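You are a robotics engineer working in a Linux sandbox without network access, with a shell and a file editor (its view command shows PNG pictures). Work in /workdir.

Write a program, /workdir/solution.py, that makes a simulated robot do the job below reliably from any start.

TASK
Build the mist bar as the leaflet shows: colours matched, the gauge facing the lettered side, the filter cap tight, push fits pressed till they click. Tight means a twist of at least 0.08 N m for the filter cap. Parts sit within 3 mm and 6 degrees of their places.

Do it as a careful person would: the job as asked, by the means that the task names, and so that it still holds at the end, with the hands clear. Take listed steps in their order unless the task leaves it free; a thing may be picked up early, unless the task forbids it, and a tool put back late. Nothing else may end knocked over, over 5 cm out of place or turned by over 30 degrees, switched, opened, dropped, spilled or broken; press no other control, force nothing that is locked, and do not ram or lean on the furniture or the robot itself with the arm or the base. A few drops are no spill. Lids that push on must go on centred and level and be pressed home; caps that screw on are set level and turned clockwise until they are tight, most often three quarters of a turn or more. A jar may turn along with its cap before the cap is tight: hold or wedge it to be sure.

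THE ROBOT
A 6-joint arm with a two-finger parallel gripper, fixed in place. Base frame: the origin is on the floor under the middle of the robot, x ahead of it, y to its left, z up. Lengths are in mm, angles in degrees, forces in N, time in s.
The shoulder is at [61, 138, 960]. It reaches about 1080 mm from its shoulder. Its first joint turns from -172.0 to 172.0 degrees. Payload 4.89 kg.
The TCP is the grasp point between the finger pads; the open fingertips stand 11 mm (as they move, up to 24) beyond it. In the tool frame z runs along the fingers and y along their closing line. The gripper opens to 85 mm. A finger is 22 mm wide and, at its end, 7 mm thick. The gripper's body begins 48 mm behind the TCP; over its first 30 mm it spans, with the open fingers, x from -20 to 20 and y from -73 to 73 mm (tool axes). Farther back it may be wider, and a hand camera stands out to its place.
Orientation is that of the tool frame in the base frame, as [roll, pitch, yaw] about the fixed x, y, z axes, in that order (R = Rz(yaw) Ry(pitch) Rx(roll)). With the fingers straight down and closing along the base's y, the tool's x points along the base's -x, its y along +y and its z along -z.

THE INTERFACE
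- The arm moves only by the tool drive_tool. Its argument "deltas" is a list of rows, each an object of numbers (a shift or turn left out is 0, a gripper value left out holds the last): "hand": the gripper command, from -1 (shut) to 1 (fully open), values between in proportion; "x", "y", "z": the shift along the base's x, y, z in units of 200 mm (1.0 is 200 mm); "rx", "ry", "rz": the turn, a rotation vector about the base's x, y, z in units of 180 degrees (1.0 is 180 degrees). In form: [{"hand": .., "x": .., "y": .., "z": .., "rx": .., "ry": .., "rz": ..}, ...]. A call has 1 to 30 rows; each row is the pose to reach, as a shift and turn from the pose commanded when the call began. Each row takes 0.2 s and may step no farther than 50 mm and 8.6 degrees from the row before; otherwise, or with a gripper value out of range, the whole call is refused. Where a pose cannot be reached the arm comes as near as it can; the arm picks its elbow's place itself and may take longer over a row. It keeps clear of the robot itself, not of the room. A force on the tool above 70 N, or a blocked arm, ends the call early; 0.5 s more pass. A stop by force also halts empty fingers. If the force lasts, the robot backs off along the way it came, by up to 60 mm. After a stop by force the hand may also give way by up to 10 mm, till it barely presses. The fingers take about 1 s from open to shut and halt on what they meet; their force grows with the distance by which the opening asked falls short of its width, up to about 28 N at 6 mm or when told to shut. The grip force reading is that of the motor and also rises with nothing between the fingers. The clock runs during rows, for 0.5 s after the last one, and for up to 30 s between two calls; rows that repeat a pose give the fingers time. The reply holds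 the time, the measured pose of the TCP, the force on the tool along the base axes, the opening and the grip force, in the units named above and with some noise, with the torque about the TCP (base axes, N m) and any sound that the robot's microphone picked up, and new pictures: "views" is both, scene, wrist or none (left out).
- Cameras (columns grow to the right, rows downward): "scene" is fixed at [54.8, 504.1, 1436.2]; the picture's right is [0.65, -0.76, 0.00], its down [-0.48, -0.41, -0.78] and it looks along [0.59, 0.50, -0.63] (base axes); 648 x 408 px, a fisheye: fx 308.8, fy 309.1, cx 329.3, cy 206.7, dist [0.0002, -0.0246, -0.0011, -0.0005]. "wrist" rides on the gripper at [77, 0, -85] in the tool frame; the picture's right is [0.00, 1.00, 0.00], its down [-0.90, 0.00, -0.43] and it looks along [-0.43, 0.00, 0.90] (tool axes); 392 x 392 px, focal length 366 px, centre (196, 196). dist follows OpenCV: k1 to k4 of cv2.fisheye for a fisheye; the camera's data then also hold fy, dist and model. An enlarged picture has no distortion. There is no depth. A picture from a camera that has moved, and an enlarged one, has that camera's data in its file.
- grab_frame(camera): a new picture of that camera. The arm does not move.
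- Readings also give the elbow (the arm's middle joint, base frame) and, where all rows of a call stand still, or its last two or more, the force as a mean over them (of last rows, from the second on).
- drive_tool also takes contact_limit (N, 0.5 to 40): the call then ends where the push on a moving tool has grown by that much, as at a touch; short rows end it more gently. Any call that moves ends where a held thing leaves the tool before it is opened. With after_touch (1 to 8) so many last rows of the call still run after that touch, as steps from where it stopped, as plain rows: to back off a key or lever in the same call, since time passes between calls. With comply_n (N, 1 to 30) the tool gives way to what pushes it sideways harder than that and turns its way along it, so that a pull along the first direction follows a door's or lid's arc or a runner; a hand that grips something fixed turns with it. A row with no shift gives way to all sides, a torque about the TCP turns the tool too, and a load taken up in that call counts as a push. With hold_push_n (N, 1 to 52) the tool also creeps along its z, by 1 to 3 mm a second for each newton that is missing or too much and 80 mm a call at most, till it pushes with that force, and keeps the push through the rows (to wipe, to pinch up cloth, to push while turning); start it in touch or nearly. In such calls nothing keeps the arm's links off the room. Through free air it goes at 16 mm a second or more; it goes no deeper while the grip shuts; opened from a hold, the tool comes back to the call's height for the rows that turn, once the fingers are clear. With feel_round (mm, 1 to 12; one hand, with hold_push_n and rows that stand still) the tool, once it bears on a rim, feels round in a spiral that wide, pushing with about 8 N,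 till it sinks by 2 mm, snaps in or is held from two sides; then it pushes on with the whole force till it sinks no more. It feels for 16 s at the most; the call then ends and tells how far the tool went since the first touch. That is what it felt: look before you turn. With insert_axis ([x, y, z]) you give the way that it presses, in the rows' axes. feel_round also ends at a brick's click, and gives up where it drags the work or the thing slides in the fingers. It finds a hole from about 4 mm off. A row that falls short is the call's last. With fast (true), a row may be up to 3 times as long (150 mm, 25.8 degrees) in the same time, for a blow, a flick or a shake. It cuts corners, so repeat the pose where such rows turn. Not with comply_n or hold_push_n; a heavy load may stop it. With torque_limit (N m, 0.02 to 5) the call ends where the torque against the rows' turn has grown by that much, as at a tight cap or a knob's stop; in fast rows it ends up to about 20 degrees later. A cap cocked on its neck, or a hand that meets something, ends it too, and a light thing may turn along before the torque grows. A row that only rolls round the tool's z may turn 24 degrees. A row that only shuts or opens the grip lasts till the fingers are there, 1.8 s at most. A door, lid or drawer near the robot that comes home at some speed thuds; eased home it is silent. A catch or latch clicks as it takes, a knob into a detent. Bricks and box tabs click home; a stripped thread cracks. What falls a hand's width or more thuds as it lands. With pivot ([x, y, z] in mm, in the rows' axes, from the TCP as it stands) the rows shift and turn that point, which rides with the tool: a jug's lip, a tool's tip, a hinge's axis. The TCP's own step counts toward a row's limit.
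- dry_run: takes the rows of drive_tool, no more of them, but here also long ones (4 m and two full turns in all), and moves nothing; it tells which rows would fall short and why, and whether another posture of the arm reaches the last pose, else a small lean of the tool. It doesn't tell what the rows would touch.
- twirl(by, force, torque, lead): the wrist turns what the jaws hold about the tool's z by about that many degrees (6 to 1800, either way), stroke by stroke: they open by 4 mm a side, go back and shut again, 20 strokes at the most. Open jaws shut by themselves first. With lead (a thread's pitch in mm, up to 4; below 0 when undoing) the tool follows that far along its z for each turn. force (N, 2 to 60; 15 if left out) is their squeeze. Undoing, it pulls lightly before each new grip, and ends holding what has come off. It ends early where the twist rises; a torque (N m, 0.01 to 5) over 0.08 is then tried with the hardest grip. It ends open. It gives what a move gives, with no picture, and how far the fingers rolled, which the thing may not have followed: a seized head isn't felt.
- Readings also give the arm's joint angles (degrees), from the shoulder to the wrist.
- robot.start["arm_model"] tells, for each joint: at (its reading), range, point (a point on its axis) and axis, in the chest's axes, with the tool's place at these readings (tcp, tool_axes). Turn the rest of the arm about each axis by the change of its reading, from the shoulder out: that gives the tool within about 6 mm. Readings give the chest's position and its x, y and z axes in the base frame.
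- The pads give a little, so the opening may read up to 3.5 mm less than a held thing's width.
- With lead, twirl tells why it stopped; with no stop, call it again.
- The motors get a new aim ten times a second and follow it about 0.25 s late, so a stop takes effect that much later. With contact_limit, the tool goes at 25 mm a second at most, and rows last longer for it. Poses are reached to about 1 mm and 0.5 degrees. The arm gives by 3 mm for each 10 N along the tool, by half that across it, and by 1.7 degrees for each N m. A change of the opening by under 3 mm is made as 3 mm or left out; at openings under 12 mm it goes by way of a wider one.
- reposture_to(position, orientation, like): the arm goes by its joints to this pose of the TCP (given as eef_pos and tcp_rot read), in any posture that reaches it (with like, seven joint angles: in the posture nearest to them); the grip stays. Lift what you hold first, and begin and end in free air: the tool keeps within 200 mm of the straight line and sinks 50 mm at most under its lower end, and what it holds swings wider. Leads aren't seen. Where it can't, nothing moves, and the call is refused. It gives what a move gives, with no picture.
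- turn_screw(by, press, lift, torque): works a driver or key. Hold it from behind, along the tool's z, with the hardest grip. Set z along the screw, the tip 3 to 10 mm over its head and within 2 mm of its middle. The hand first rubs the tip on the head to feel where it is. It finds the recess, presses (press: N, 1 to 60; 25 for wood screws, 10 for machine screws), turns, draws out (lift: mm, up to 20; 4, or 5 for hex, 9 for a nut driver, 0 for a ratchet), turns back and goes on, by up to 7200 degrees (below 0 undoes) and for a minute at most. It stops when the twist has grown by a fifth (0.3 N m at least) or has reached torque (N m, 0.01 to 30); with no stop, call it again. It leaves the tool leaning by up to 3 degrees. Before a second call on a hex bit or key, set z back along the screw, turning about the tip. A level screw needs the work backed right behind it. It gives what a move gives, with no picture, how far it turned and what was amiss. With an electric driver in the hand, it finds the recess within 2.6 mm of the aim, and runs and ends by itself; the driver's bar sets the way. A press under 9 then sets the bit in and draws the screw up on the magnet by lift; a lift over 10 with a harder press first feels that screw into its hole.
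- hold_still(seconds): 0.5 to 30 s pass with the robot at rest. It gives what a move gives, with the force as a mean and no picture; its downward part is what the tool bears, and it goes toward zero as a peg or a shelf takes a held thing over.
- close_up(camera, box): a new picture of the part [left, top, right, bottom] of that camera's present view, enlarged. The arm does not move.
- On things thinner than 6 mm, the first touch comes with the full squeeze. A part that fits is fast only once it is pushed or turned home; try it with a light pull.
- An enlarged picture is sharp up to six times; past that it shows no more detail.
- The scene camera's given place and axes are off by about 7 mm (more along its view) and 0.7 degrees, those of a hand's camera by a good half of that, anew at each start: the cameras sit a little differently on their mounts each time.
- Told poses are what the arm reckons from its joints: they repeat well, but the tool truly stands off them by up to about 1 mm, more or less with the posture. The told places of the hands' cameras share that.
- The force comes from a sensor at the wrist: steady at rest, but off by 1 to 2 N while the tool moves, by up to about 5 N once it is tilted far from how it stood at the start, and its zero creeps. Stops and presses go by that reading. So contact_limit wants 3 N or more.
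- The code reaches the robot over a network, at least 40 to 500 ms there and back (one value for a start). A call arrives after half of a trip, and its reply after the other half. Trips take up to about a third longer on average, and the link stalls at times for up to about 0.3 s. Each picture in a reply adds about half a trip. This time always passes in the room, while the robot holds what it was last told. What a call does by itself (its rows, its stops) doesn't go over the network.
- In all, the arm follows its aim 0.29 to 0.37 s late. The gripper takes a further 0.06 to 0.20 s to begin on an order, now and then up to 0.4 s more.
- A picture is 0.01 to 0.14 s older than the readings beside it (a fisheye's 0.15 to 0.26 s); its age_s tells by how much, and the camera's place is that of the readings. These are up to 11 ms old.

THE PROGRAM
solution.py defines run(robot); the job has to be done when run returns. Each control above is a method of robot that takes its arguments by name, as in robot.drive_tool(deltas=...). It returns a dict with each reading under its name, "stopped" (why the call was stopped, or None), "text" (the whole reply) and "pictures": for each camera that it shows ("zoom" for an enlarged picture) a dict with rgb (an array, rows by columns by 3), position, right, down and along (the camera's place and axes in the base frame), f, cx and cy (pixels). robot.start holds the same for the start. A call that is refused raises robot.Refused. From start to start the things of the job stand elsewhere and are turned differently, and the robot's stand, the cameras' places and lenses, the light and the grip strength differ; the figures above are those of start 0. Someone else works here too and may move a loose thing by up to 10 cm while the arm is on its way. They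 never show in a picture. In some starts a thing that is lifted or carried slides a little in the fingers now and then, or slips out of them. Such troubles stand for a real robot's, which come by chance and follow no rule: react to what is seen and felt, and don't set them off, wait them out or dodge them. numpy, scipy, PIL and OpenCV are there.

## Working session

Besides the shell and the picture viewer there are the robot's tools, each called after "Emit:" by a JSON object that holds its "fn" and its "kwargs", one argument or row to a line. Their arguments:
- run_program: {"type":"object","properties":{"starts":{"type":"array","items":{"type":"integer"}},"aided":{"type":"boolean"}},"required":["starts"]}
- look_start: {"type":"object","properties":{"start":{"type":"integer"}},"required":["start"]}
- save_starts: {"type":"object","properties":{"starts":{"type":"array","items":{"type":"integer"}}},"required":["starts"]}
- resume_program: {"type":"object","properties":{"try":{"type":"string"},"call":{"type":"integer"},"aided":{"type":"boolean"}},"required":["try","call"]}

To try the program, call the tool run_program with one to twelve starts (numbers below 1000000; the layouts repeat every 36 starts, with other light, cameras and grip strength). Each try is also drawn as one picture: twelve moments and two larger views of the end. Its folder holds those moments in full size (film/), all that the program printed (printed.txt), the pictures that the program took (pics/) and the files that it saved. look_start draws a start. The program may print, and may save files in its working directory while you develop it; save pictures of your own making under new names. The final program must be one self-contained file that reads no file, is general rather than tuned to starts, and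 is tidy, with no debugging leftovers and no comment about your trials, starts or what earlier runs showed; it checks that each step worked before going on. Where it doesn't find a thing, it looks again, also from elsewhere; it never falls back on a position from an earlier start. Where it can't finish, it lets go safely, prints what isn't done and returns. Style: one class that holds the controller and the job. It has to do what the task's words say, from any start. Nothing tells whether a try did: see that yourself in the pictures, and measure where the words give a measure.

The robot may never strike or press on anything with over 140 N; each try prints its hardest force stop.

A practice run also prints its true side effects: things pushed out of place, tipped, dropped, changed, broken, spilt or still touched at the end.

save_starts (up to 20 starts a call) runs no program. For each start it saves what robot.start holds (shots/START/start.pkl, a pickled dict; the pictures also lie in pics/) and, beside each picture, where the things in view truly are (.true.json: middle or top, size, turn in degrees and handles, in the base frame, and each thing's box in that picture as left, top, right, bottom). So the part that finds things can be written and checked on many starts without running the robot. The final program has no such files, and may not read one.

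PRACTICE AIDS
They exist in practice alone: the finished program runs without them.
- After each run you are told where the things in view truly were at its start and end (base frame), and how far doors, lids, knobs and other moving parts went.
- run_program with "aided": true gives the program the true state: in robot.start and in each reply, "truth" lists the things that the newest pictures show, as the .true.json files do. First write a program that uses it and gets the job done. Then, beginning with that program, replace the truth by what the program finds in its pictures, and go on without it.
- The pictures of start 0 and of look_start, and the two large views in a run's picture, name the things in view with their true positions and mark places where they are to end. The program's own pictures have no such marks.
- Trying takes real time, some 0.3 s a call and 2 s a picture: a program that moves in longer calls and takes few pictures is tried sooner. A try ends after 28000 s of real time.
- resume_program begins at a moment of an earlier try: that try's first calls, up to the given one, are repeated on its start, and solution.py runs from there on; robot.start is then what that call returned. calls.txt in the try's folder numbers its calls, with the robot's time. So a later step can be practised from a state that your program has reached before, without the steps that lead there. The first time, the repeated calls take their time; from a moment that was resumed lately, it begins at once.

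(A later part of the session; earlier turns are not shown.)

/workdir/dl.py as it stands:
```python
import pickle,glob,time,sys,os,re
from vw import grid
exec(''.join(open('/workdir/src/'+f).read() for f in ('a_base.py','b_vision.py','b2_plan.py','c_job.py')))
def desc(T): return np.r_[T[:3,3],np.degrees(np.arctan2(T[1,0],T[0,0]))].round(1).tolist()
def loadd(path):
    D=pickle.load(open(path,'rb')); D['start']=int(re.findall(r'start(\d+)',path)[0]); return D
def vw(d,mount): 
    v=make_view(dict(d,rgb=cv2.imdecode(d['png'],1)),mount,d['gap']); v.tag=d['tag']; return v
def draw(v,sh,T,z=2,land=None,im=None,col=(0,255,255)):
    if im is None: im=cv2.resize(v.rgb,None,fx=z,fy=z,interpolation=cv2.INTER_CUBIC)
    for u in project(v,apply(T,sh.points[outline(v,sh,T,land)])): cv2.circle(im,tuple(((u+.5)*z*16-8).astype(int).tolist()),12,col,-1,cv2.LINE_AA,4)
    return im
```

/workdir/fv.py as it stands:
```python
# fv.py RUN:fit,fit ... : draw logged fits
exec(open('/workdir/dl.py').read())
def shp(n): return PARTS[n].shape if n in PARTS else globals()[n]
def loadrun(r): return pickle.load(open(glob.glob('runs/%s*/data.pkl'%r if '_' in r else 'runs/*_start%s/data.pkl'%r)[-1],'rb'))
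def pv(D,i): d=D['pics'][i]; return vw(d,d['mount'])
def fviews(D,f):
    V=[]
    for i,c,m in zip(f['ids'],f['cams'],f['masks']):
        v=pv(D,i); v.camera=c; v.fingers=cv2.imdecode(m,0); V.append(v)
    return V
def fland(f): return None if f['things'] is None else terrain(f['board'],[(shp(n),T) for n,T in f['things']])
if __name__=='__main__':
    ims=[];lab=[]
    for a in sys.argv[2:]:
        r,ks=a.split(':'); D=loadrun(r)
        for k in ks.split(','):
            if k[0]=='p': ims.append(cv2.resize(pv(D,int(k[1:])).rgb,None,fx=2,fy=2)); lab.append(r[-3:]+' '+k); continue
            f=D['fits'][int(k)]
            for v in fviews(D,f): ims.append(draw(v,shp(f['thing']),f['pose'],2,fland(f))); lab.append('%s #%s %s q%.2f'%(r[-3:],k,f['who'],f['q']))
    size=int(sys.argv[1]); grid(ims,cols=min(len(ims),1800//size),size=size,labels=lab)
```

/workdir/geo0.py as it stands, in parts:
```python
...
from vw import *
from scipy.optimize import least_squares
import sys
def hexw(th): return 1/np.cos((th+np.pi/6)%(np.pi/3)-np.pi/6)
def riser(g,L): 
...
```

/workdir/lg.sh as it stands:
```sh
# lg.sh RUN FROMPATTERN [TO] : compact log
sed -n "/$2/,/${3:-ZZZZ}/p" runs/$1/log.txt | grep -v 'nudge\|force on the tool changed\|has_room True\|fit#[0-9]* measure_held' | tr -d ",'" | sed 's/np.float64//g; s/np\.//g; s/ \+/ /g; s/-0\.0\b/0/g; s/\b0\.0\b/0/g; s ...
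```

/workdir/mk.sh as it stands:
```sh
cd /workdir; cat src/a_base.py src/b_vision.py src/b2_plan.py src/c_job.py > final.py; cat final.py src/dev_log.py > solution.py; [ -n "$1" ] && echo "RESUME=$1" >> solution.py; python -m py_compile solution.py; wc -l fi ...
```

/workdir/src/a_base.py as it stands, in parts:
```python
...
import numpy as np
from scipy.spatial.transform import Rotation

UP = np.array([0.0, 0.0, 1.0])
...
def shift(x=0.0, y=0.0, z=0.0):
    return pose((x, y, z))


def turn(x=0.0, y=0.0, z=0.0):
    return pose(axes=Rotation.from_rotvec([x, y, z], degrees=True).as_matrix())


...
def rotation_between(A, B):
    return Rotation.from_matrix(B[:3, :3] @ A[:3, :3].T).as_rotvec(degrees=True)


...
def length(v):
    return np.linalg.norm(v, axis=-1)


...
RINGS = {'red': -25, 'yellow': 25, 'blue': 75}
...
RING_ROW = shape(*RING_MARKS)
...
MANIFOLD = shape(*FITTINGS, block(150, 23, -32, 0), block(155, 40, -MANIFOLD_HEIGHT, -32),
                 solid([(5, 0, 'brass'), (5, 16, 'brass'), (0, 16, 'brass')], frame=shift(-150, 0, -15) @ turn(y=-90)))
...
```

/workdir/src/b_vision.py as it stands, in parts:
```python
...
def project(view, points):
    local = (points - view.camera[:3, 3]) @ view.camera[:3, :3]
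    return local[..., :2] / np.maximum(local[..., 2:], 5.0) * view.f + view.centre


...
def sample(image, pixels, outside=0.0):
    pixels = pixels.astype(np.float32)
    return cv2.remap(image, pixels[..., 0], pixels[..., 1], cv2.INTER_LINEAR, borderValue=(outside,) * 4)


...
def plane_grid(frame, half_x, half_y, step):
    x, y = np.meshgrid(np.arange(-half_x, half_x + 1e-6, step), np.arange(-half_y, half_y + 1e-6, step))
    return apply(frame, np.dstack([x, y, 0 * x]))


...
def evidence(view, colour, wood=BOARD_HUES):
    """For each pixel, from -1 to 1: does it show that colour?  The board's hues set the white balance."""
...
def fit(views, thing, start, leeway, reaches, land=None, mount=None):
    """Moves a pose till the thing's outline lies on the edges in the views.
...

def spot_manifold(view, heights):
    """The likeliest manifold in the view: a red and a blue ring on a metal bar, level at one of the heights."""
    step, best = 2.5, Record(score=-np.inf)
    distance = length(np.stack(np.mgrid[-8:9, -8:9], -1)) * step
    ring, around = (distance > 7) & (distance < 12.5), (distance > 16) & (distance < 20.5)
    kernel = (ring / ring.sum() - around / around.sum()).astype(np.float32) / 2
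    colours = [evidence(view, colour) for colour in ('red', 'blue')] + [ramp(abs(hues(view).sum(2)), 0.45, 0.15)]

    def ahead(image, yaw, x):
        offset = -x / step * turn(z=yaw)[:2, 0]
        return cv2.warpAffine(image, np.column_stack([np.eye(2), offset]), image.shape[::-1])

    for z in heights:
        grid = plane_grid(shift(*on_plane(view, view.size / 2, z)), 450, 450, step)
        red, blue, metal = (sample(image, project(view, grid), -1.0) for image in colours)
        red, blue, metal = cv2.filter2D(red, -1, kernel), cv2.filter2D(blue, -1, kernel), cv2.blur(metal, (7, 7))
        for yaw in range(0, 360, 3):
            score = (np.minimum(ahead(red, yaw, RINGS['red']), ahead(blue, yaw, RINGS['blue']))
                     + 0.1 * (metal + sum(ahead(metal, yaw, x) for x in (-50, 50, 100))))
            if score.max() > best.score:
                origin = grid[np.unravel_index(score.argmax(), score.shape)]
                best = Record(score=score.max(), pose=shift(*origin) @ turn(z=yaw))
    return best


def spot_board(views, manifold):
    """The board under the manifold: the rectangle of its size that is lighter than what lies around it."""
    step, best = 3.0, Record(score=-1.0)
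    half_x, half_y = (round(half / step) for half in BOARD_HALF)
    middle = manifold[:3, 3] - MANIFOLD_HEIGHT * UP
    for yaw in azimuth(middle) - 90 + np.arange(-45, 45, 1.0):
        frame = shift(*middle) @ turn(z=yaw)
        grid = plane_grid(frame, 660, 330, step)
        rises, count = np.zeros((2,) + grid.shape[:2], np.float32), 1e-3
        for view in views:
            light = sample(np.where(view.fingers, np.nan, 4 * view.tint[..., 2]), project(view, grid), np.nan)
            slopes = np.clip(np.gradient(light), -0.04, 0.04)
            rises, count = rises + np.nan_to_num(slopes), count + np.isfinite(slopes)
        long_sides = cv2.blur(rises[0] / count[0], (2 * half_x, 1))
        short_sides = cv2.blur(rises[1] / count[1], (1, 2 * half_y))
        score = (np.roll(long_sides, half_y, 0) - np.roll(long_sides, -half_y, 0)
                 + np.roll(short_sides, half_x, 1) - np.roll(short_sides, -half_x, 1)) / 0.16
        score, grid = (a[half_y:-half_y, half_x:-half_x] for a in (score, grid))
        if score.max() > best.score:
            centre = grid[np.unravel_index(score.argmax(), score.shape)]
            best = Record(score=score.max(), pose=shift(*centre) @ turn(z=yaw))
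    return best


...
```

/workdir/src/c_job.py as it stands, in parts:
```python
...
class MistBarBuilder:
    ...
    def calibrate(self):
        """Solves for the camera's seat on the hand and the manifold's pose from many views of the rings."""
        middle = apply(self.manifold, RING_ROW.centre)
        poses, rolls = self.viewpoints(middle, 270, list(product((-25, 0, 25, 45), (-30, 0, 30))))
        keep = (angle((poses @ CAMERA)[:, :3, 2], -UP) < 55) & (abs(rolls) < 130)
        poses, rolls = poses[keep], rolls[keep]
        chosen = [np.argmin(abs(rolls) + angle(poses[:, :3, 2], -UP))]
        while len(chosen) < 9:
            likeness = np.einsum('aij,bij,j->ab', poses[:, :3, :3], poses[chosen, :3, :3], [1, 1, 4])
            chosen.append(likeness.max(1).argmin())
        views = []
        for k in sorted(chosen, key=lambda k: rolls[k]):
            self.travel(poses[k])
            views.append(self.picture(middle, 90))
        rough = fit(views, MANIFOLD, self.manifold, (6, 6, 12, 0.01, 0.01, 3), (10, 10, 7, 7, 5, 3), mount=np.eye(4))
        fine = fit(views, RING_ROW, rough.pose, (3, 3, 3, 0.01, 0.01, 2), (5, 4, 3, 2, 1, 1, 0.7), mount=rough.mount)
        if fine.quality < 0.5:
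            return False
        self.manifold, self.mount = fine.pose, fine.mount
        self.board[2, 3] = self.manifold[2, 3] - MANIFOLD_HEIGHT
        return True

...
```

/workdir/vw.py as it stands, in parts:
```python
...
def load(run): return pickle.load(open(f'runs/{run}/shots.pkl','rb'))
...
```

```bash
cd /workdir; cp final.py tmp/final_v4.py
```

```text
(no output)
```

Emit:
{"fn": "run_program", "kwargs": {
  "starts": [249,250,251,252,253,255,258,259,266,277]
}}

```text
start 249: the program ran to its end; ended at 1128 s after 399 calls; force stops 0; side effects: none; picture: runs/021_start249/film.png
truly, at the start (base frame, mm): mist bar manifold middle [635.0, 537.0, 760.0], turned -45.0 degrees; filter cartridge middle [407.0, 648.0, 754.0], turned 61.0 degrees; riser pipe middle [774.0, 364.0, 757.0], turned -45.0 degrees; mist nozzle middle [749.0, 532.0, 741.0], turned -93.0 degrees; riser pipe middle [816.0, 321.0, 763.0], turned -45.0 degrees; mist nozzle middle [731.0, 571.0, 741.0], turned -114.0 degrees; riser pipe middle [859.0, 279.0, 769.0], turned -45.0 degrees; mist nozzle middle [621.0, 388.0, 741.0], turned -143.0 degrees; filter cap middle [468.0, 467.0, 741.0], turned -115.0 degrees; valve wheel middle [839.0, 517.0, 743.0], turned 98.0 degrees; pressure gauge middle [476.0, 686.0, 741.0], turned -12.0 degrees; mist bar board middle [646.0, 540.0, 732.0], turned -45.0 degrees
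truly, at the end (base frame, mm): mist bar manifold middle [633.0, 537.0, 760.0], turned -45.0 degrees; riser pipe middle [620.0, 551.0, 782.0], turned -56.0 degrees; mist nozzle middle [619.0, 551.0, 812.0], turned 168.0 degrees; riser pipe middle [655.0, 516.0, 788.0], turned -43.0 degrees; mist nozzle middle [655.0, 516.0, 823.0], turned 111.0 degrees; riser pipe middle [691.0, 480.0, 794.0], turned -19.0 degrees; mist nozzle middle [691.0, 480.0, 835.0], turned -52.0 degrees; filter cap middle [549.0, 621.0, 786.0], turned -38.0 degrees; valve wheel middle [584.0, 586.0, 789.0], turned 46.0 degrees; pressure gauge middle [726.0, 445.0, 788.0], turned -45.0 degrees; mist bar board middle [646.0, 540.0, 732.0], turned -45.0 degrees
truly, parts that move: saucers drawer slides from 0 (shut) to 270 (open) mm: 0 at the start, 0 to 0 on the way, 0 at the end
The mist bar is built.

start 250: the program ran to its end; ended at 993 s after 382 calls; force stops 0; side effects: none; picture: runs/021_start250/film.png
truly, at the start (base frame, mm): mist bar manifold middle [548.0, 407.0, 760.0], turned -65.0 degrees; filter cartridge middle [551.0, 583.0, 754.0], turned 20.0 degrees; riser pipe middle [736.0, 284.0, 739.0], turned -151.0 degrees; mist nozzle middle [767.0, 385.0, 741.0], turned -106.0 degrees; riser pipe middle [761.0, 224.0, 763.0], turned -44.0 degrees; mist nozzle middle [841.0, 278.0, 741.0], turned -60.0 degrees; riser pipe middle [804.0, 183.0, 769.0], turned -44.0 degrees; mist nozzle middle [734.0, 55.0, 729.0], turned -90.0 degrees; filter cap middle [453.0, 667.0, 747.0], turned 98.0 degrees; valve wheel middle [562.0, 654.0, 743.0], turned 74.0 degrees; pressure gauge middle [273.0, 535.0, 741.0], turned -107.0 degrees; mist bar board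 middle [586.0, 439.0, 732.0], turned -44.0 degrees
truly, at the end (base frame, mm): mist bar manifold middle [548.0, 407.0, 760.0], turned -65.0 degrees; mist nozzle middle [539.0, 425.0, 811.0], turned -4.0 degrees; riser pipe middle [561.0, 380.0, 788.0], turned -43.0 degrees; mist nozzle middle [561.0, 380.0, 823.0], turned -139.0 degrees; riser pipe middle [582.0, 335.0, 794.0], turned -43.0 degrees; mist nozzle middle [582.0, 335.0, 835.0], turned -163.0 degrees; filter cap middle [497.0, 516.0, 786.0], turned 97.0 degrees; valve wheel middle [518.0, 470.0, 789.0], turned 115.0 degrees; pressure gauge middle [603.0, 289.0, 788.0], turned -65.0 degrees; mist bar board middle [586.0, 439.0, 732.0], turned -44.0 degrees
The mist bar is built.

start 251: the program ran to its end; ended at 1072 s after 416 calls; force stops 0; side effects: none; picture: runs/021_start251/film.png
truly, at the start (base frame, mm): mist bar manifold middle [672.0, 396.0, 760.0], turned -47.0 degrees; filter cartridge middle [533.0, 536.0, 754.0], turned 168.0 degrees; riser pipe middle [833.0, 230.0, 739.0], turned 72.0 degrees; mist nozzle middle [908.0, 302.0, 741.0], turned -121.0 degrees; riser pipe middle [844.0, 174.0, 763.0], turned -47.0 degrees; mist nozzle middle [685.0, 492.0, 741.0], turned 71.0 degrees; riser pipe middle [885.0, 130.0, 769.0], turned -47.0 degrees; mist nozzle middle [816.0, 272.0, 741.0], turned -173.0 degrees; filter cap middle [327.0, 561.0, 747.0], turned 76.0 degrees; valve wheel middle [925.0, 213.0, 743.0], turned 81.0 degrees; pressure gauge middle [461.0, 604.0, 741.0], turned -166.0 degrees; mist bar board middle [683.0, 399.0, 732.0], turned -47.0 degrees
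truly, at the end (base frame, mm): mist bar manifold middle [672.0, 395.0, 760.0], turned -47.0 degrees; riser pipe middle [658.0, 409.0, 782.0], turned -14.0 degrees; mist nozzle middle [658.0, 410.0, 811.0], turned 107.0 degrees; riser pipe middle [692.0, 373.0, 788.0], turned -46.0 degrees; mist nozzle middle [693.0, 373.0, 824.0], turned -140.0 degrees; riser pipe middle [726.0, 336.0, 794.0], turned -32.0 degrees; mist nozzle middle [726.0, 336.0, 835.0], turned -74.0 degrees; filter cap middle [591.0, 483.0, 786.0], turned 58.0 degrees; valve wheel middle [625.0, 446.0, 789.0], turned 43.0 degrees; pressure gauge middle [760.0, 299.0, 788.0], turned -47.0 degrees; mist bar board middle [683.0, 399.0, 732.0], turned -47.0 degrees
truly, parts that move: saucers drawer slides from 0 (shut) to 270 (open) mm: 0 at the start, 0 to 0 on the way, 0 at the end
The mist bar is built.

start 252: the program ran to its end; ended at 941 s after 376 calls; force stops 0; side effects: none; picture: runs/021_start252/film.png
truly, at the start (base frame, mm): mist bar manifold middle [593.0, 446.0, 760.0], turned -43.0 degrees; filter cartridge middle [194.0, 571.0, 728.0], turned -41.0 degrees; riser pipe middle [790.0, 276.0, 739.0], turned -54.0 degrees; mist nozzle middle [593.0, 320.0, 741.0], turned -97.0 degrees; riser pipe middle [779.0, 235.0, 763.0], turned -43.0 degrees; riser pipe middle [823.0, 194.0, 769.0], turned -43.0 degrees; mist nozzle middle [656.0, 141.0, 730.0], turned 119.0 degrees; filter cap middle [261.0, 532.0, 742.0], turned 116.0 degrees; valve wheel middle [456.0, 341.0, 738.0], turned 133.0 degrees; pressure gauge middle [302.0, 601.0, 741.0], turned 122.0 degrees; mist bar board middle [603.0, 449.0, 732.0], turned -43.0 degrees
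truly, at the end (base frame, mm): mist bar manifold middle [594.0, 448.0, 760.0], turned -43.0 degrees; riser pipe middle [580.0, 462.0, 782.0], turned -7.0 degrees; mist nozzle middle [581.0, 462.0, 812.0], turned 12.0 degrees; riser pipe middle [616.0, 427.0, 788.0], turned -22.0 degrees; mist nozzle middle [616.0, 427.0, 823.0], turned -79.0 degrees; riser pipe middle [653.0, 393.0, 794.0], turned -44.0 degrees; mist nozzle middle [653.0, 393.0, 835.0], turned 45.0 degrees; filter cap middle [507.0, 531.0, 786.0], turned 93.0 degrees; valve wheel middle [544.0, 496.0, 789.0], turned 46.0 degrees; pressure gauge middle [689.0, 359.0, 788.0], turned -42.0 degrees; mist bar board middle [603.0, 449.0, 732.0], turned -43.0 degrees
The mist bar is built.

start 253: the program ran to its end; ended at 1020 s after 387 calls; force stops 0; side effects: none; picture: runs/021_start253/film.png
truly, at the start (base frame, mm): mist bar manifold middle [598.0, 546.0, 760.0], turned -43.0 degrees; riser pipe middle [754.0, 321.0, 739.0], turned -78.0 degrees; mist nozzle middle [678.0, 219.0, 730.0], turned -175.0 degrees; riser pipe middle [788.0, 338.0, 763.0], turned -43.0 degrees; mist nozzle middle [684.0, 303.0, 742.0], turned 18.0 degrees; riser pipe middle [832.0, 297.0, 769.0], turned -43.0 degrees; mist nozzle middle [747.0, 265.0, 742.0], turned -23.0 degrees; filter cap middle [323.0, 572.0, 741.0], turned 21.0 degrees; valve wheel middle [457.0, 518.0, 743.0], turned 147.0 degrees; pressure gauge middle [448.0, 683.0, 741.0], turned -52.0 degrees
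truly, at the end (base frame, mm): mist bar manifold middle [598.0, 546.0, 760.0], turned -42.0 degrees; riser pipe middle [584.0, 559.0, 782.0], turned -100.0 degrees; mist nozzle middle [584.0, 559.0, 811.0], turned 102.0 degrees; riser pipe middle [621.0, 525.0, 788.0], turned -38.0 degrees; mist nozzle middle [621.0, 525.0, 823.0], turned -139.0 degrees; riser pipe middle [658.0, 491.0, 794.0], turned -56.0 degrees; mist nozzle middle [658.0, 491.0, 835.0], turned -23.0 degrees; filter cap middle [510.0, 626.0, 786.0], turned 4.0 degrees; valve wheel middle [547.0, 592.0, 789.0], turned 93.0 degrees; pressure gauge middle [695.0, 458.0, 788.0], turned -42.0 degrees; mist bar board middle [609.0, 550.0, 732.0], turned -43.0 degrees
truly, parts that move: saucers drawer slides from 0 (shut) to 270 (open) mm: 0 at the start, 0 to 0 on the way, 0 at the end
The mist bar is built.

start 255: the program ran to its end; ended at 1313 s after 469 calls; force stops 0; side effects: none; picture: runs/021_start255/film.png
truly, at the start (base frame, mm): mist bar manifold middle [627.0, 665.0, 760.0], turned 139.0 degrees; filter cartridge middle [552.0, 556.0, 754.0], turned 152.0 degrees; riser pipe middle [796.0, 397.0, 739.0], turned 113.0 degrees; mist nozzle middle [839.0, 616.0, 741.0], turned 131.0 degrees; riser pipe middle [802.0, 444.0, 763.0], turned -41.0 degrees; mist nozzle middle [727.0, 475.0, 741.0], turned -60.0 degrees; riser pipe middle [847.0, 404.0, 769.0], turned -41.0 degrees; mist nozzle middle [644.0, 474.0, 741.0], turned -9.0 degrees; filter cap middle [434.0, 679.0, 747.0], turned 56.0 degrees; valve wheel middle [672.0, 795.0, 743.0], turned -179.0 degrees; pressure gauge middle [264.0, 809.0, 741.0], turned -40.0 degrees; mist bar board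 middle [619.0, 651.0, 732.0], turned -41.0 degrees
truly, at the end (base frame, mm): mist bar manifold middle [626.0, 663.0, 760.0], turned 139.0 degrees; riser pipe middle [640.0, 650.0, 782.0], turned -175.0 degrees; mist nozzle middle [640.0, 650.0, 811.0], turned -122.0 degrees; riser pipe middle [603.0, 683.0, 788.0], turned -32.0 degrees; mist nozzle middle [603.0, 683.0, 823.0], turned -167.0 degrees; riser pipe middle [565.0, 716.0, 794.0], turned -26.0 degrees; mist nozzle middle [565.0, 716.0, 835.0], turned -146.0 degrees; filter cap middle [716.0, 584.0, 786.0], turned 66.0 degrees; valve wheel middle [678.0, 617.0, 789.0], turned 139.0 degrees; pressure gauge middle [527.0, 748.0, 788.0], turned 139.0 degrees; mist bar board middle [619.0, 652.0, 732.0], turned -41.0 degrees
truly, parts that move: saucers drawer slides from 0 (shut) to 270 (open) mm: 0 at the start, 0 to 0 on the way, 0 at the end
The mist bar is built.

start 258: the program ran to its end; ended at 1091 s after 399 calls; force stops 0; side effects: none; picture: runs/021_start258/film.png
truly, at the start (base frame, mm): mist bar manifold middle [583.0, 423.0, 760.0], turned -45.0 degrees; filter cartridge middle [470.0, 587.0, 754.0], turned -158.0 degrees; riser pipe middle [805.0, 232.0, 739.0], turned -143.0 degrees; mist nozzle middle [636.0, 126.0, 729.0], turned -131.0 degrees; riser pipe middle [762.0, 206.0, 763.0], turned -45.0 degrees; mist nozzle middle [848.0, 292.0, 742.0], turned 115.0 degrees; riser pipe middle [805.0, 163.0, 769.0], turned -45.0 degrees; mist nozzle middle [785.0, 122.0, 742.0], turned 111.0 degrees; filter cap middle [596.0, 568.0, 747.0], turned 54.0 degrees; valve wheel middle [521.0, 352.0, 743.0], turned -82.0 degrees; pressure gauge middle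 [373.0, 428.0, 741.0], turned 110.0 degrees; mist bar board middle [594.0, 426.0, 732.0], turned -45.0 degrees
truly, at the end (base frame, mm): mist bar manifold middle [582.0, 423.0, 760.0], turned -45.0 degrees; riser pipe middle [568.0, 437.0, 782.0], turned -106.0 degrees; mist nozzle middle [568.0, 437.0, 811.0], turned -66.0 degrees; riser pipe middle [603.0, 401.0, 788.0], turned -49.0 degrees; mist nozzle middle [603.0, 401.0, 823.0], turned -175.0 degrees; riser pipe middle [638.0, 366.0, 794.0], turned -47.0 degrees; mist nozzle middle [638.0, 366.0, 836.0], turned -124.0 degrees; filter cap middle [498.0, 508.0, 786.0], turned 61.0 degrees; valve wheel middle [533.0, 473.0, 789.0], turned -135.0 degrees; pressure gauge middle [673.0, 330.0, 788.0], turned -45.0 degrees; mist bar board middle [594.0, 426.0, 732.0], turned -45.0 degrees
The mist bar is built.

start 259: the program ran to its end; ended at 1288 s after 443 calls; force stops 0; side effects: none; picture: runs/021_start259/film.png
truly, at the start (base frame, mm): mist bar manifold middle [635.0, 621.0, 760.0], turned -44.0 degrees; filter cartridge middle [524.0, 486.0, 728.0], turned 136.0 degrees; riser pipe middle [870.0, 398.0, 739.0], turned -162.0 degrees; mist nozzle middle [597.0, 380.0, 729.0], turned 152.0 degrees; riser pipe middle [818.0, 407.0, 763.0], turned -44.0 degrees; mist nozzle middle [753.0, 297.0, 741.0], turned -86.0 degrees; riser pipe middle [861.0, 365.0, 769.0], turned -44.0 degrees; mist nozzle middle [484.0, 505.0, 729.0], turned 167.0 degrees; filter cap middle [388.0, 826.0, 747.0], turned -113.0 degrees; valve wheel middle [695.0, 700.0, 743.0], turned -105.0 degrees; pressure gauge middle [532.0, 810.0, 741.0], turned 82.0 degrees
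truly, at the end (base frame, mm): mist bar manifold middle [635.0, 619.0, 760.0], turned -45.0 degrees; riser pipe middle [621.0, 632.0, 782.0], turned -30.0 degrees; mist nozzle middle [621.0, 632.0, 811.0], turned 130.0 degrees; riser pipe middle [656.0, 597.0, 788.0], turned -14.0 degrees; mist nozzle middle [656.0, 597.0, 823.0], turned 120.0 degrees; riser pipe middle [692.0, 562.0, 794.0], turned -17.0 degrees; mist nozzle middle [692.0, 562.0, 835.0], turned -49.0 degrees; filter cap middle [550.0, 703.0, 786.0], turned -98.0 degrees; valve wheel middle [585.0, 667.0, 789.0], turned -179.0 degrees; pressure gauge middle [727.0, 527.0, 788.0], turned -44.0 degrees; mist bar board middle [646.0, 624.0, 732.0], turned -44.0 degrees
truly, parts that move: saucers drawer slides from 0 (shut) to 270 (open) mm: 0 at the start, 0 to 0 on the way, 0 at the end
The mist bar is built.

start 266: the program ran to its end; ended at 217 s after 78 calls; force stops 0; side effects: none; picture: runs/021_start266/film.png
truly, at the start (base frame, mm): mist bar manifold middle [578.0, 518.0, 760.0], turned -45.0 degrees; filter cartridge middle [259.0, 660.0, 754.0], turned 156.0 degrees; riser pipe middle [713.0, 288.0, 739.0], turned -170.0 degrees; mist nozzle middle [825.0, 341.0, 741.0], turned -102.0 degrees; riser pipe middle [759.0, 301.0, 763.0], turned -45.0 degrees; mist nozzle middle [554.0, 311.0, 729.0], turned 0.0 degrees; riser pipe middle [801.0, 259.0, 769.0], turned -45.0 degrees; mist nozzle middle [749.0, 220.0, 741.0], turned -125.0 degrees; filter cap middle [274.0, 579.0, 735.0], turned 106.0 degrees; valve wheel middle [570.0, 684.0, 743.0], turned 126.0 degrees; pressure gauge middle [357.0, 512.0, 737.0], turned 40.0 degrees
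truly, at the end (base frame, mm): mist bar manifold middle [578.0, 518.0, 760.0], turned -45.0 degrees; filter cartridge middle [259.0, 660.0, 754.0], turned 156.0 degrees; riser pipe middle [713.0, 288.0, 739.0], turned -170.0 degrees; riser pipe middle [759.0, 301.0, 763.0], turned -45.0 degrees; mist nozzle middle [554.0, 311.0, 729.0], turned 0.0 degrees; riser pipe middle [801.0, 259.0, 769.0], turned -45.0 degrees; mist nozzle middle [749.0, 220.0, 741.0], turned -125.0 degrees; filter cap middle [274.0, 579.0, 735.0], turned 106.0 degrees; valve wheel middle [570.0, 684.0, 743.0], turned 126.0 degrees; pressure gauge middle [357.0, 512.0, 737.0], turned 40.0 degrees; mist bar board middle [589.0, 521.0, 732.0], turned -45.0 degrees
Not done: filter cartridge, filter cap, valve wheel, red riser, yellow riser, blue riser, red nozzle, yellow nozzle, blue nozzle, gauge

start 277: the program ran to its end; ended at 1079 s after 391 calls; force stops 0; side effects: none; picture: runs/021_start277/film.png
truly, at the start (base frame, mm): mist bar manifold middle [592.0, 426.0, 760.0], turned -45.0 degrees; filter cartridge middle [515.0, 239.0, 742.0], turned 112.0 degrees; riser pipe middle [730.0, 205.0, 739.0], turned -126.0 degrees; mist nozzle middle [549.0, 207.0, 729.0], turned 85.0 degrees; riser pipe middle [773.0, 210.0, 763.0], turned -45.0 degrees; mist nozzle middle [779.0, 342.0, 741.0], turned -51.0 degrees; riser pipe middle [815.0, 168.0, 769.0], turned -45.0 degrees; mist nozzle middle [765.0, 412.0, 741.0], turned 174.0 degrees; filter cap middle [399.0, 381.0, 741.0], turned -21.0 degrees; valve wheel middle [729.0, 501.0, 743.0], turned -90.0 degrees; pressure gauge middle [354.0, 409.0, 729.0], turned 52.0 degrees
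truly, at the end (base frame, mm): mist bar manifold middle [592.0, 425.0, 760.0], turned -45.0 degrees; riser pipe middle [578.0, 438.0, 782.0], turned -11.0 degrees; mist nozzle middle [578.0, 438.0, 811.0], turned -120.0 degrees; riser pipe middle [614.0, 403.0, 788.0], turned -47.0 degrees; mist nozzle middle [613.0, 403.0, 823.0], turned -154.0 degrees; riser pipe middle [649.0, 368.0, 794.0], turned -42.0 degrees; mist nozzle middle [649.0, 368.0, 835.0], turned -144.0 degrees; filter cap middle [507.0, 509.0, 786.0], turned -23.0 degrees; valve wheel middle [543.0, 474.0, 789.0], turned -135.0 degrees; pressure gauge middle [684.0, 332.0, 788.0], turned -45.0 degrees; mist bar board middle [603.0, 429.0, 732.0], turned -45.0 degrees
The mist bar is built.
```

```bash
cd /workdir; python st.py 021 30 | cut -c1-500; sh lg.sh 021_start266 'fit#0' | head -40; python fv.py 290 021_start266:p0,p1,p2,p3,p4,p5,p6,p7,p8,p9,p10,p11
```

```text
start249 1128.2 116 plans 13 | pick#10 fcap q0.04; 335.2 pick False; 354.7 search True; feel rnoz; feel ynoz
start250 992.8 119 plans 12 | feel ynoz; feel bnoz
start251 1071.6 139 plans 14 | feel ynoz; feel bnoz; SLIP@932.8 ggau; 938.3 pick False; 955.8 search True
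start252 940.8 104 plans 12 | pick#10 fcap q0.55; feel rnoz; feel ynoz
start253 1019.8 105 plans 12 | pick#10 fcap q0.68; held#23 rris 0>0 w15 q0.72>0.82 d2.7 r1; feel rris; feel rnoz; feel ynoz; feel ggau
start255 1312.5 125 plans 13 | feel rnoz; feel ynoz; feel bnoz; reach@1309.4
start258 1090.7 131 plans 14 | pick#22 rris q0.00; 520.6 pick False; 541.3 search True; feel ynoz; held#58 bnoz 30>60 w19 q0.61>0.8 d3.8 r3; feel bnoz
start259 1287.5 140 plans 14 | 378.3 ASIDE ynoz; 402.9 search True; feel rnoz; feel ynoz; feel bnoz
start266 217.3 21 plans 0 | 
start277 1079.1 145 plans 13 | pick#10 fcap q0.66; feel rnoz; feel ynoz; feel bnoz; SLIP@945.6 ggau; 951.1 pick False; 965.1 search True
find_bench [0.43 0.45 0.46 0.54 0.7 ]
calibrate [0.14 0.2  0.25 0.8  0.88]
get_bearings [0.43 0.43 0.43 0.53 0.63]
pick [0.   0.72 0.82 0.9  0.97]
measure_held [0.45 0.62 0.72 0.8  0.93]
track_manifold [0.52 0.65 0.7  0.81 0.92]
seen_at_seat [0.09 0.14 0.17 0.67 0.83]
cartridge [0, 0, 0, 0, 0, 0, 0, 0, 0]
cap [0, 0, 0, 0, 0, 0, 0, 0, 0]
wheel [22, 22, 22, 22, 23, 23, 23, 24, 24]
riser [8, 13, 14, 14, 15, 15, 15, 15, 15, 15, 15, 16, 16, 16, 16, 16, 16, 16, 16, 17, 17, 17, 17, 18, 18, 18, 19]
nozzle [9, 10, 12, 12, 12, 12, 12, 12, 12, 12, 12, 13, 13, 13, 13, 13, 13, 13, 13, 13, 13, 14, 14, 14, 14, 14, 14]
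gauge [0, 0, 0, 0, 9, 17, 18, 18, 18, 18, 19, 20, 20, 21]
 5.5 fit#0 find_bench MANIFOLD q0.43 s2270 d [0.9 1.7 -5.2] rot [0 0 -0.3]
 16.1 [6] find_bench True
 69.6 fit#1 calibrate MANIFOLD q0.36 s11461 d [7.7 -6.6 0.7] rot [0 0 -3.1]
 69.6 fit#2 calibrate RING_ROW q0.14 s2340 d [1.7 -2.2 0.7] rot [0 0 0.5]
 69.6 [25] calibrate (False [582.7 526.2 764.8 -45.3 0] [0 0 0] [0 0 0])
 79.3 fit#3 find_bench MANIFOLD q0.64 s2313 d [0.2 0.7 -4.6] rot [0 0 -0.2]
 90.2 [32] find_bench True
 143.7 fit#4 calibrate MANIFOLD q0.39 s11700 d [8.3 -6.0 -0.6] rot [0 0 -2.7]
 143.7 fit#5 calibrate RING_ROW q0.21 s2340 d [1.0 0.4 2.8] rot [0 0 1.1]
 143.7 [51] calibrate (False [582.8 526.1 765.4 -45.2 0] [0 0 0] [0 0 0])
 153.1 fit#6 find_bench MANIFOLD q0.46 s1956 d [2.1 1.0 -5.2] rot [0 0 -0.5]
 162.2 [58] find_bench True
 214.2 fit#7 calibrate MANIFOLD q0.38 s11713 d [7.9 -6.2 0] rot [0 0 -2.8]
 214.2 fit#8 calibrate RING_ROW q0.20 s2340 d [1.7 -0.2 3.2] rot [0 0 1.8]
 214.2 [77] calibrate (False [582.9 526.3 764.8 -45.5 0] [0 0 0] [0 0 0])
 214.2 [77] get_bearings (False [filter cartridge filter cap valve wheel red riser yellow riser blue riser red nozzle yellow nozzle blue noz
 217.3 end cpu 21
```

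View /workdir/tmp/a.png

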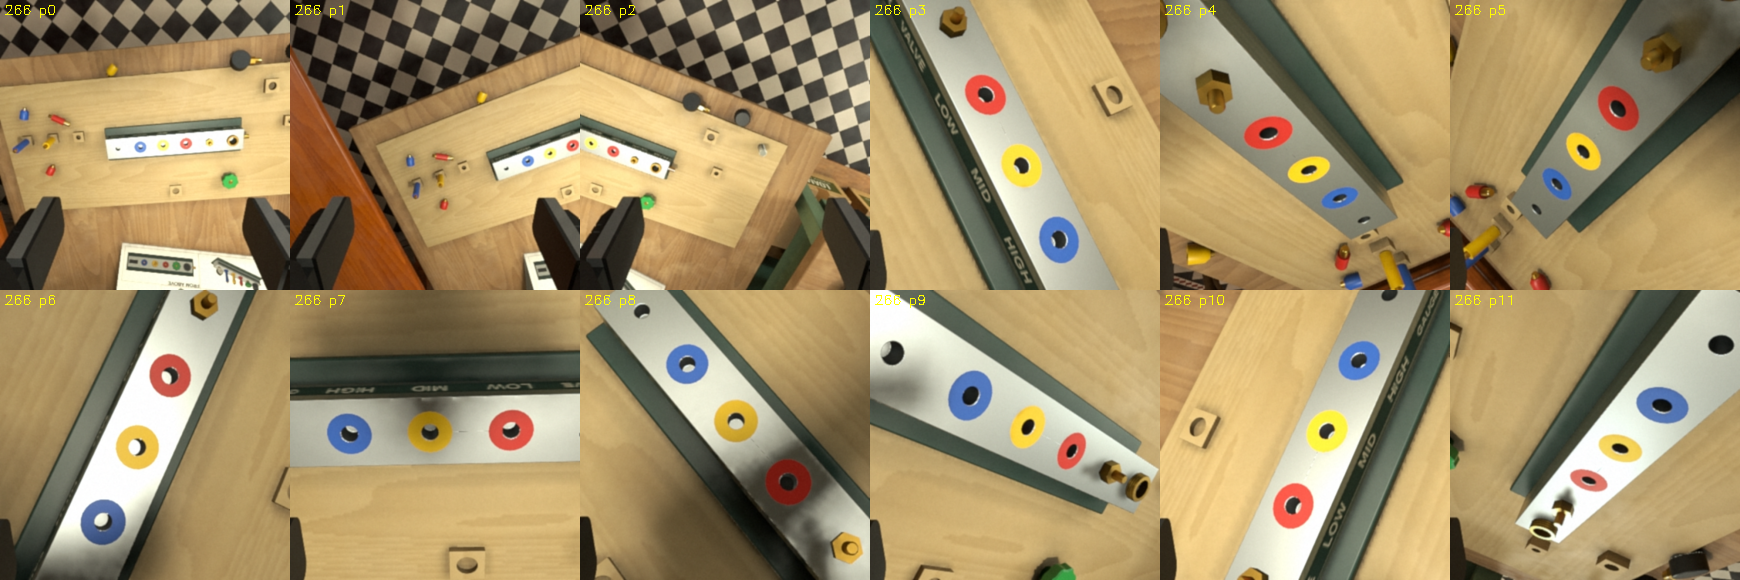

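```bash
cd /workdir && python - <<'EOF'
def sub(path, old, new):
    s=open(path).read(); assert s.count(old)==1,(path,old,s.count(old)); open(path,'w').write(s.replace(old,new))
V,J,A='src/b_vision.py','src/c_job.py','src/a_base.py'
sub(A,"from scipy.spatial.transform import Rotation\n","from scipy.optimize import least_squares\nfrom scipy.spatial.transform import Rotation\n")
sub(V,'''def spot_manifold(view, heights):
    """The likeliest manifold in the view: a red and a blue ring on a metal bar, level at one of the heights."""
    step, best = 2.5, Record(score=-np.inf)
    distance = length(np.stack(np.mgrid[-8:9, -8:9], -1)) * step
    ring, around = (distance > 7) & (distance < 12.5), (distance > 16) & (distance < 20.5)
    kernel = (ring / ring.sum() - around / around.sum()).astype(np.float32) / 2
''','''def ring_match(image, step):
    """How well each place in a top view, `step` mm to the pixel, matches one of the manifold's rings."""
    distance = length(plane_grid(np.eye(4), 20, 20, step))
    ring, around = (distance > 7) & (distance < 12.5), (distance > 16) & (distance < 20.5)
    return cv2.filter2D(image, -1, (ring / ring.sum() - around / around.sum()).astype(np.float32) / 2)


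def spot_manifold(view, heights):
    """The likeliest manifold in the view: a red and a blue ring on a metal bar, level at one of the heights."""
    step, best = 2.5, Record(score=-np.inf)
''')
sub(V,"cv2.filter2D(red, -1, kernel), cv2.filter2D(blue, -1, kernel), cv2.blur(metal, (7, 7))","ring_match(red, step), ring_match(blue, step), cv2.blur(metal, (7, 7))")
sub(V,'''def spot_board(''','''def sight_rings(views, manifold):
    """The manifold's pose and the camera's seat on the hand, roughly, from the middles of the red and blue rings."""
    sightings = []
    for view, colour in product(views, ('red', 'blue')):
        grid = plane_grid(manifold @ shift(x=RINGS[colour]), 50, 50, 1)
        match = ring_match(sample(evidence(view, colour), project(view, grid), -1.0), 1)
        if match.max() > 0.5:
            sightings.append((view, RINGS[colour], project(view, grid[match > match.max() - 0.02].mean(0))))

    def settle(x):
        return shift(*x[:3]) @ manifold @ turn(z=x[3]), shift(*x[4:7]) @ turn(*x[7:])

    def misses(x):
        (T, mount), offsets = settle(x), [x / (15, 15, 20, 4, 8, 8, 8, 1, 1, 1)]
        for view, along, pixel in sightings:
            view.camera = view.told @ mount
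            offsets.append((project(view, (T @ shift(x=along))[:3, 3]) - pixel) / 2)
        return np.concatenate(offsets)

    return settle(least_squares(misses, np.zeros(10), loss='soft_l1').x)


def spot_board(''')
sub(J,'''        rough = fit(views, MANIFOLD, self.manifold, (6, 6, 12, 0.01, 0.01, 3), (10, 10, 7, 7, 5, 3), mount=np.eye(4))
        fine = fit(views, RING_ROW, rough.pose, (3, 3, 3, 0.01, 0.01, 2), (5, 4, 3, 2, 1, 1, 0.7), mount=rough.mount)
''','''        rough, mount = sight_rings(views, self.manifold)
        fine = fit(views, RING_ROW, rough, (3, 3, 3, 0.01, 0.01, 2), (5, 4, 3, 2, 1, 1, 0.7), mount=mount)
''')
EOF
sh mk.sh; cat > t26.py <<'EOF'
from fv import *
from multiprocessing import Pool
cv2.setNumThreads(1)
def one(d):
    try: D=pickle.load(open(d+'/data.pkl','rb')); S=D['states'][min(D['states'])]
    except Exception: return None
    F=[f for f in D['fits'] if f['who']=='calibrate']
    if not F: return None
    f=F[0]; V=[vw(D['pics'][i],np.eye(4)) for i in f['ids']]
    T,M=sight_rings(V,f['start'])
    fine=fit(V,RING_ROW,T,(3,3,3,0.01,0.01,2),(5,4,3,2,1,1,0.7),mount=M)
    r=lambda v,n=1: np.round(v,n).tolist()
    return d[5:8]+'_'+d[-3:],'q %.2f>%.2f'%(F[1]['q'],fine.quality),'init',r((fine.pose-f['start'])[:3,3],0),'rough',r((fine.pose-T)[:3,3]),'vs old',r((fine.pose-F[1]['pose'])[:3,3]),'mount',r(fine.mount[:3,3]),r(rotation_between(np.eye(4),fine.mount))
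if __name__=='__main__':
    for r in Pool(2).map(one,sorted(glob.glob('runs/01[459]_*')+glob.glob('runs/02*_*'))):
        if r: print(*r)
EOF
python t26.py 2>&1 | tr -d "'," | sed 's/-0\.0\b/0/g; s/\b0\.0\b/0/g; s/\.0\b//g' | cut -c1-150
```

```text
1484 final.py
014_149 q 0.89>0.89 init [-1 1 7] rough [0 0 -0.5] vs old [0 0 0] mount [1.6 -1.6 -3.1] [-0.3 0 -0.5]
014_152 q 0.86>0.86 init [5 -3 4] rough [0 -0.1 -0.5] vs old [0 0 0] mount [-0.3 1.4 -1.4] [-0.1 -0.5 0]
014_158 q 0.86>0.86 init [-2 -3 5] rough [0 0.1 -0.5] vs old [0 0 0] mount [0.9 -0.6 -3.7] [0.2 -0.1 0.4]
015_180 q 0.82>0.82 init [-4 1 2] rough [0.1 0 -0.5] vs old [0 0 0] mount [4.2 -2.5 0] [0 -0.2 -0.1]
015_181 q 0.89>0.89 init [2 -1 -2] rough [0 0 -0.5] vs old [0 0 0] mount [-0.2 3.9 4.6] [0.3 -0.2 -0.3]
015_182 q 0.78>0.78 init [-1 -2 1] rough [0 0 -0.5] vs old [0 0 0] mount [-4.4 -0.5 2.2] [0.1 0.4 -0.1]
015_184 q 0.81>0.81 init [1 5 -1] rough [0.1 0.1 -0.5] vs old [0 0 0] mount [0.2 -1.4 5.5] [-0.4 0.2 0.4]
015_185 q 0.82>0.82 init [-2 -3 -3] rough [-0.1 0 -0.5] vs old [0 0 0] mount [-1.5 -0.2 2.5] [0.3 0.1 -0.3]
015_186 q 0.85>0.85 init [0 4 0] rough [-0.1 0 -0.5] vs old [0 0 0] mount [2.6 2.6 3.3] [0 0.1 -0.3]
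015_187 q 0.90>0.90 init [-5 0 6] rough [-0.1 -0.1 -0.4] vs old [0 0 0] mount [1.1 0.4 2.9] [0 0 -0.4]
015_190 q 0.75>0.75 init [-5 -3 6] rough [-0.1 0 -0.5] vs old [0 0 0] mount [0.7 -3.8 -5.7] [0.1 0 0.1]
015_202 q 0.72>0.72 init [-4 -3 4] rough [0 0.1 -0.6] vs old [0 0 0] mount [0 1 -3.6] [0.3 -0.1 -0.6]
015_210 q 0.87>0.87 init [5 4 0] rough [0 0 -0.4] vs old [0 0 0] mount [-1.6 2.7 3.5] [-0.3 0 -0.5]
019_225 q 0.72>0.72 init [2 5 4] rough [0 -0.1 -0.5] vs old [0 0 0] mount [1 4.9 -1.6] [0.1 0.1 -0.2]
019_227 q 0.83>0.83 init [4 -2 -2] rough [0 0 -0.5] vs old [0 0 0] mount [-1.4 -1.6 4.1] [-0.3 -0.2 -0.2]
019_228 q 0.77>0.77 init [1 -3 5] rough [0.1 0.1 -0.3] vs old [0 0 0] mount [-0.7 0.1 -2.6] [0.1 -0.4 0.8]
019_229 q 0.82>0.82 init [-2 -2 10] rough [0 -0.1 -0.4] vs old [0 0 0] mount [-1.8 1.5 -6.5] [0 0.3 -0.5]
019_231 q 0.91>0.91 init [4 3 -4] rough [0 0 -0.4] vs old [0 0 0] mount [1.6 0.5 5.6] [-0.3 0 -0.3]
019_232 q 0.82>0.82 init [1 -3 8] rough [-0.1 0 -0.4] vs old [0 0 0] mount [-2.3 -0.3 -5.4] [-0.1 0 -0.2]
019_233 q 0.77>0.77 init [3 0 0] rough [0.3 0.1 -0.5] vs old [0 0 0] mount [3.1 -0.6 1.1] [-0.2 -0.6 0.7]
019_234 q 0.70>0.70 init [-3 -4 1] rough [0.1 0 -0.5] vs old [0 0 0] mount [0.5 -0.7 -3.2] [0.4 -0.2 -0.2]
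019_235 q 0.85>0.85 init [-2 -2 8] rough [0 0 -0.5] vs old [0 0 0] mount [-1.8 -1.9 -3.9] [-0.2 0.1 -0.2]
019_236 q 0.83>0.83 init [-3 -3 13] rough [-0.1 -0.1 -0.4] vs old [0 0 0] mount [1.1 -1.8 -11.3] [-0.1 -0.1 -0.5]
020_237 q 0.90>0.90 init [2 -8 3] rough [0 0 -0.4] vs old [0 0 0] mount [-2.1 -2.5 -0.2] [0.1 -0.4 0.2]
020_239 q 0.83>0.83 init [-2 -7 10] rough [-0.1 -0.1 -0.5] vs old [0 0 0] mount [2.7 -2.1 -5] [0 -0.6 -0.7]
020_240 q 0.86>0.86 init [-1 -5 3] rough [0 0 -0.5] vs old [0 0 0] mount [-0.8 0.2 -2.3] [0.3 -0.2 0.2]
020_241 q 0.84>0.84 init [-3 -4 5] rough [-0.1 -0.1 -0.5] vs old [0 0 0] mount [0.1 -4.7 -4.8] [0 -0.1 -0.1]
020_242 q 0.75>0.75 init [-2 0 3] rough [0.1 0 -0.5] vs old [0.1 0 0] mount [2.3 -0.7 0.1] [0 -0.1 -0.5]
020_243 q 0.87>0.87 init [1 -2 8] rough [0 0.1 -0.5] vs old [0 0 0] mount [0.7 2.9 -5.6] [0.1 -0.2 0.5]
020_244 q 0.85>0.85 init [-1 8 -2] rough [-0.1 -0.1 -0.5] vs old [0 0 0] mount [4.6 0 5.3] [-0.4 0.1 0.1]
020_245 q 0.79>0.79 init [-1 -3 3] rough [0.1 0.1 -0.5] vs old [0 0 0] mount [-2.5 -0.5 -3.1] [0.1 0.1 0.3]
020_247 q 0.86>0.86 init [-2 2 -2] rough [0 0 -0.5] vs old [0 0 0] mount [2.6 0.1 3.8] [0.1 0.1 0]
020_248 q 0.89>0.89 init [-6 2 -8] rough [0.1 0 -0.6] vs old [0 0 0] mount [3.1 -4.3 6.5] [0.1 0.2 -0.5]
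021_249 q 0.82>0.82 init [-5 -2 -4] rough [0.1 0.1 -0.5] vs old [0 0 0] mount [1.8 -1.5 2.8] [0.4 -0.2 0.3]
021_250 q 0.76>0.76 init [2 0 3] rough [-0.1 0 -0.4] vs old [0 0 0] mount [-4.1 0.5 -0.8] [-0.2 0.2 -0.2]
021_251 q 0.84>0.84 init [4 -6 4] rough [0 0 -0.4] vs old [0 0 0] mount [-4.8 2.2 -2.2] [0.2 -0.2 0]
021_252 q 0.75>0.75 init [-5 -3 2] rough [-0.3 -0.3 -0.4] vs old [0 0 0] mount [0.8 -0.3 -1.8] [0.4 0.2 -0.8]
021_253 q 0.75>0.75 init [-3 1 3] rough [0.1 0.2 -0.5] vs old [0 0 0] mount [4.4 -2 -1.9] [-0.1 -0.2 0.5]
021_255 q 0.24>0.78 init [5 2 8] rough [0 -0.1 -0.5] vs old [8.7 -7.1 19.1] mount [0.9 5.4 -2.3] [-0.4 -0.3 0.1]
021_258 q 0.82>0.82 init [-2 3 -5] rough [-0.1 -0.1 -0.5] vs old [0 0 0] mount [-2.3 -2.7 5.9] [-0.1 0.6 -0.2]
021_259 q 0.86>0.86 init [0 -8 0] rough [0 0.1 -0.5] vs old [0 0 0] mount [0.8 -1.9 1.2] [0.2 -0.5 -0.2]
021_266 q 0.14>0.85 init [-1 -12 6] rough [0 -0.1 -0.5] vs old [-9.8 -3.3 4.4] mount [-3.2 -2.7 -8.2] [0.3 -0.5 -0.3]
021_277 q 0.92>0.92 init [0 4 -2] rough [0 0 -0.5] vs old [0 0 0] mount [0.2 0.6 3.7] [-0.1 0.3 0.1]
```

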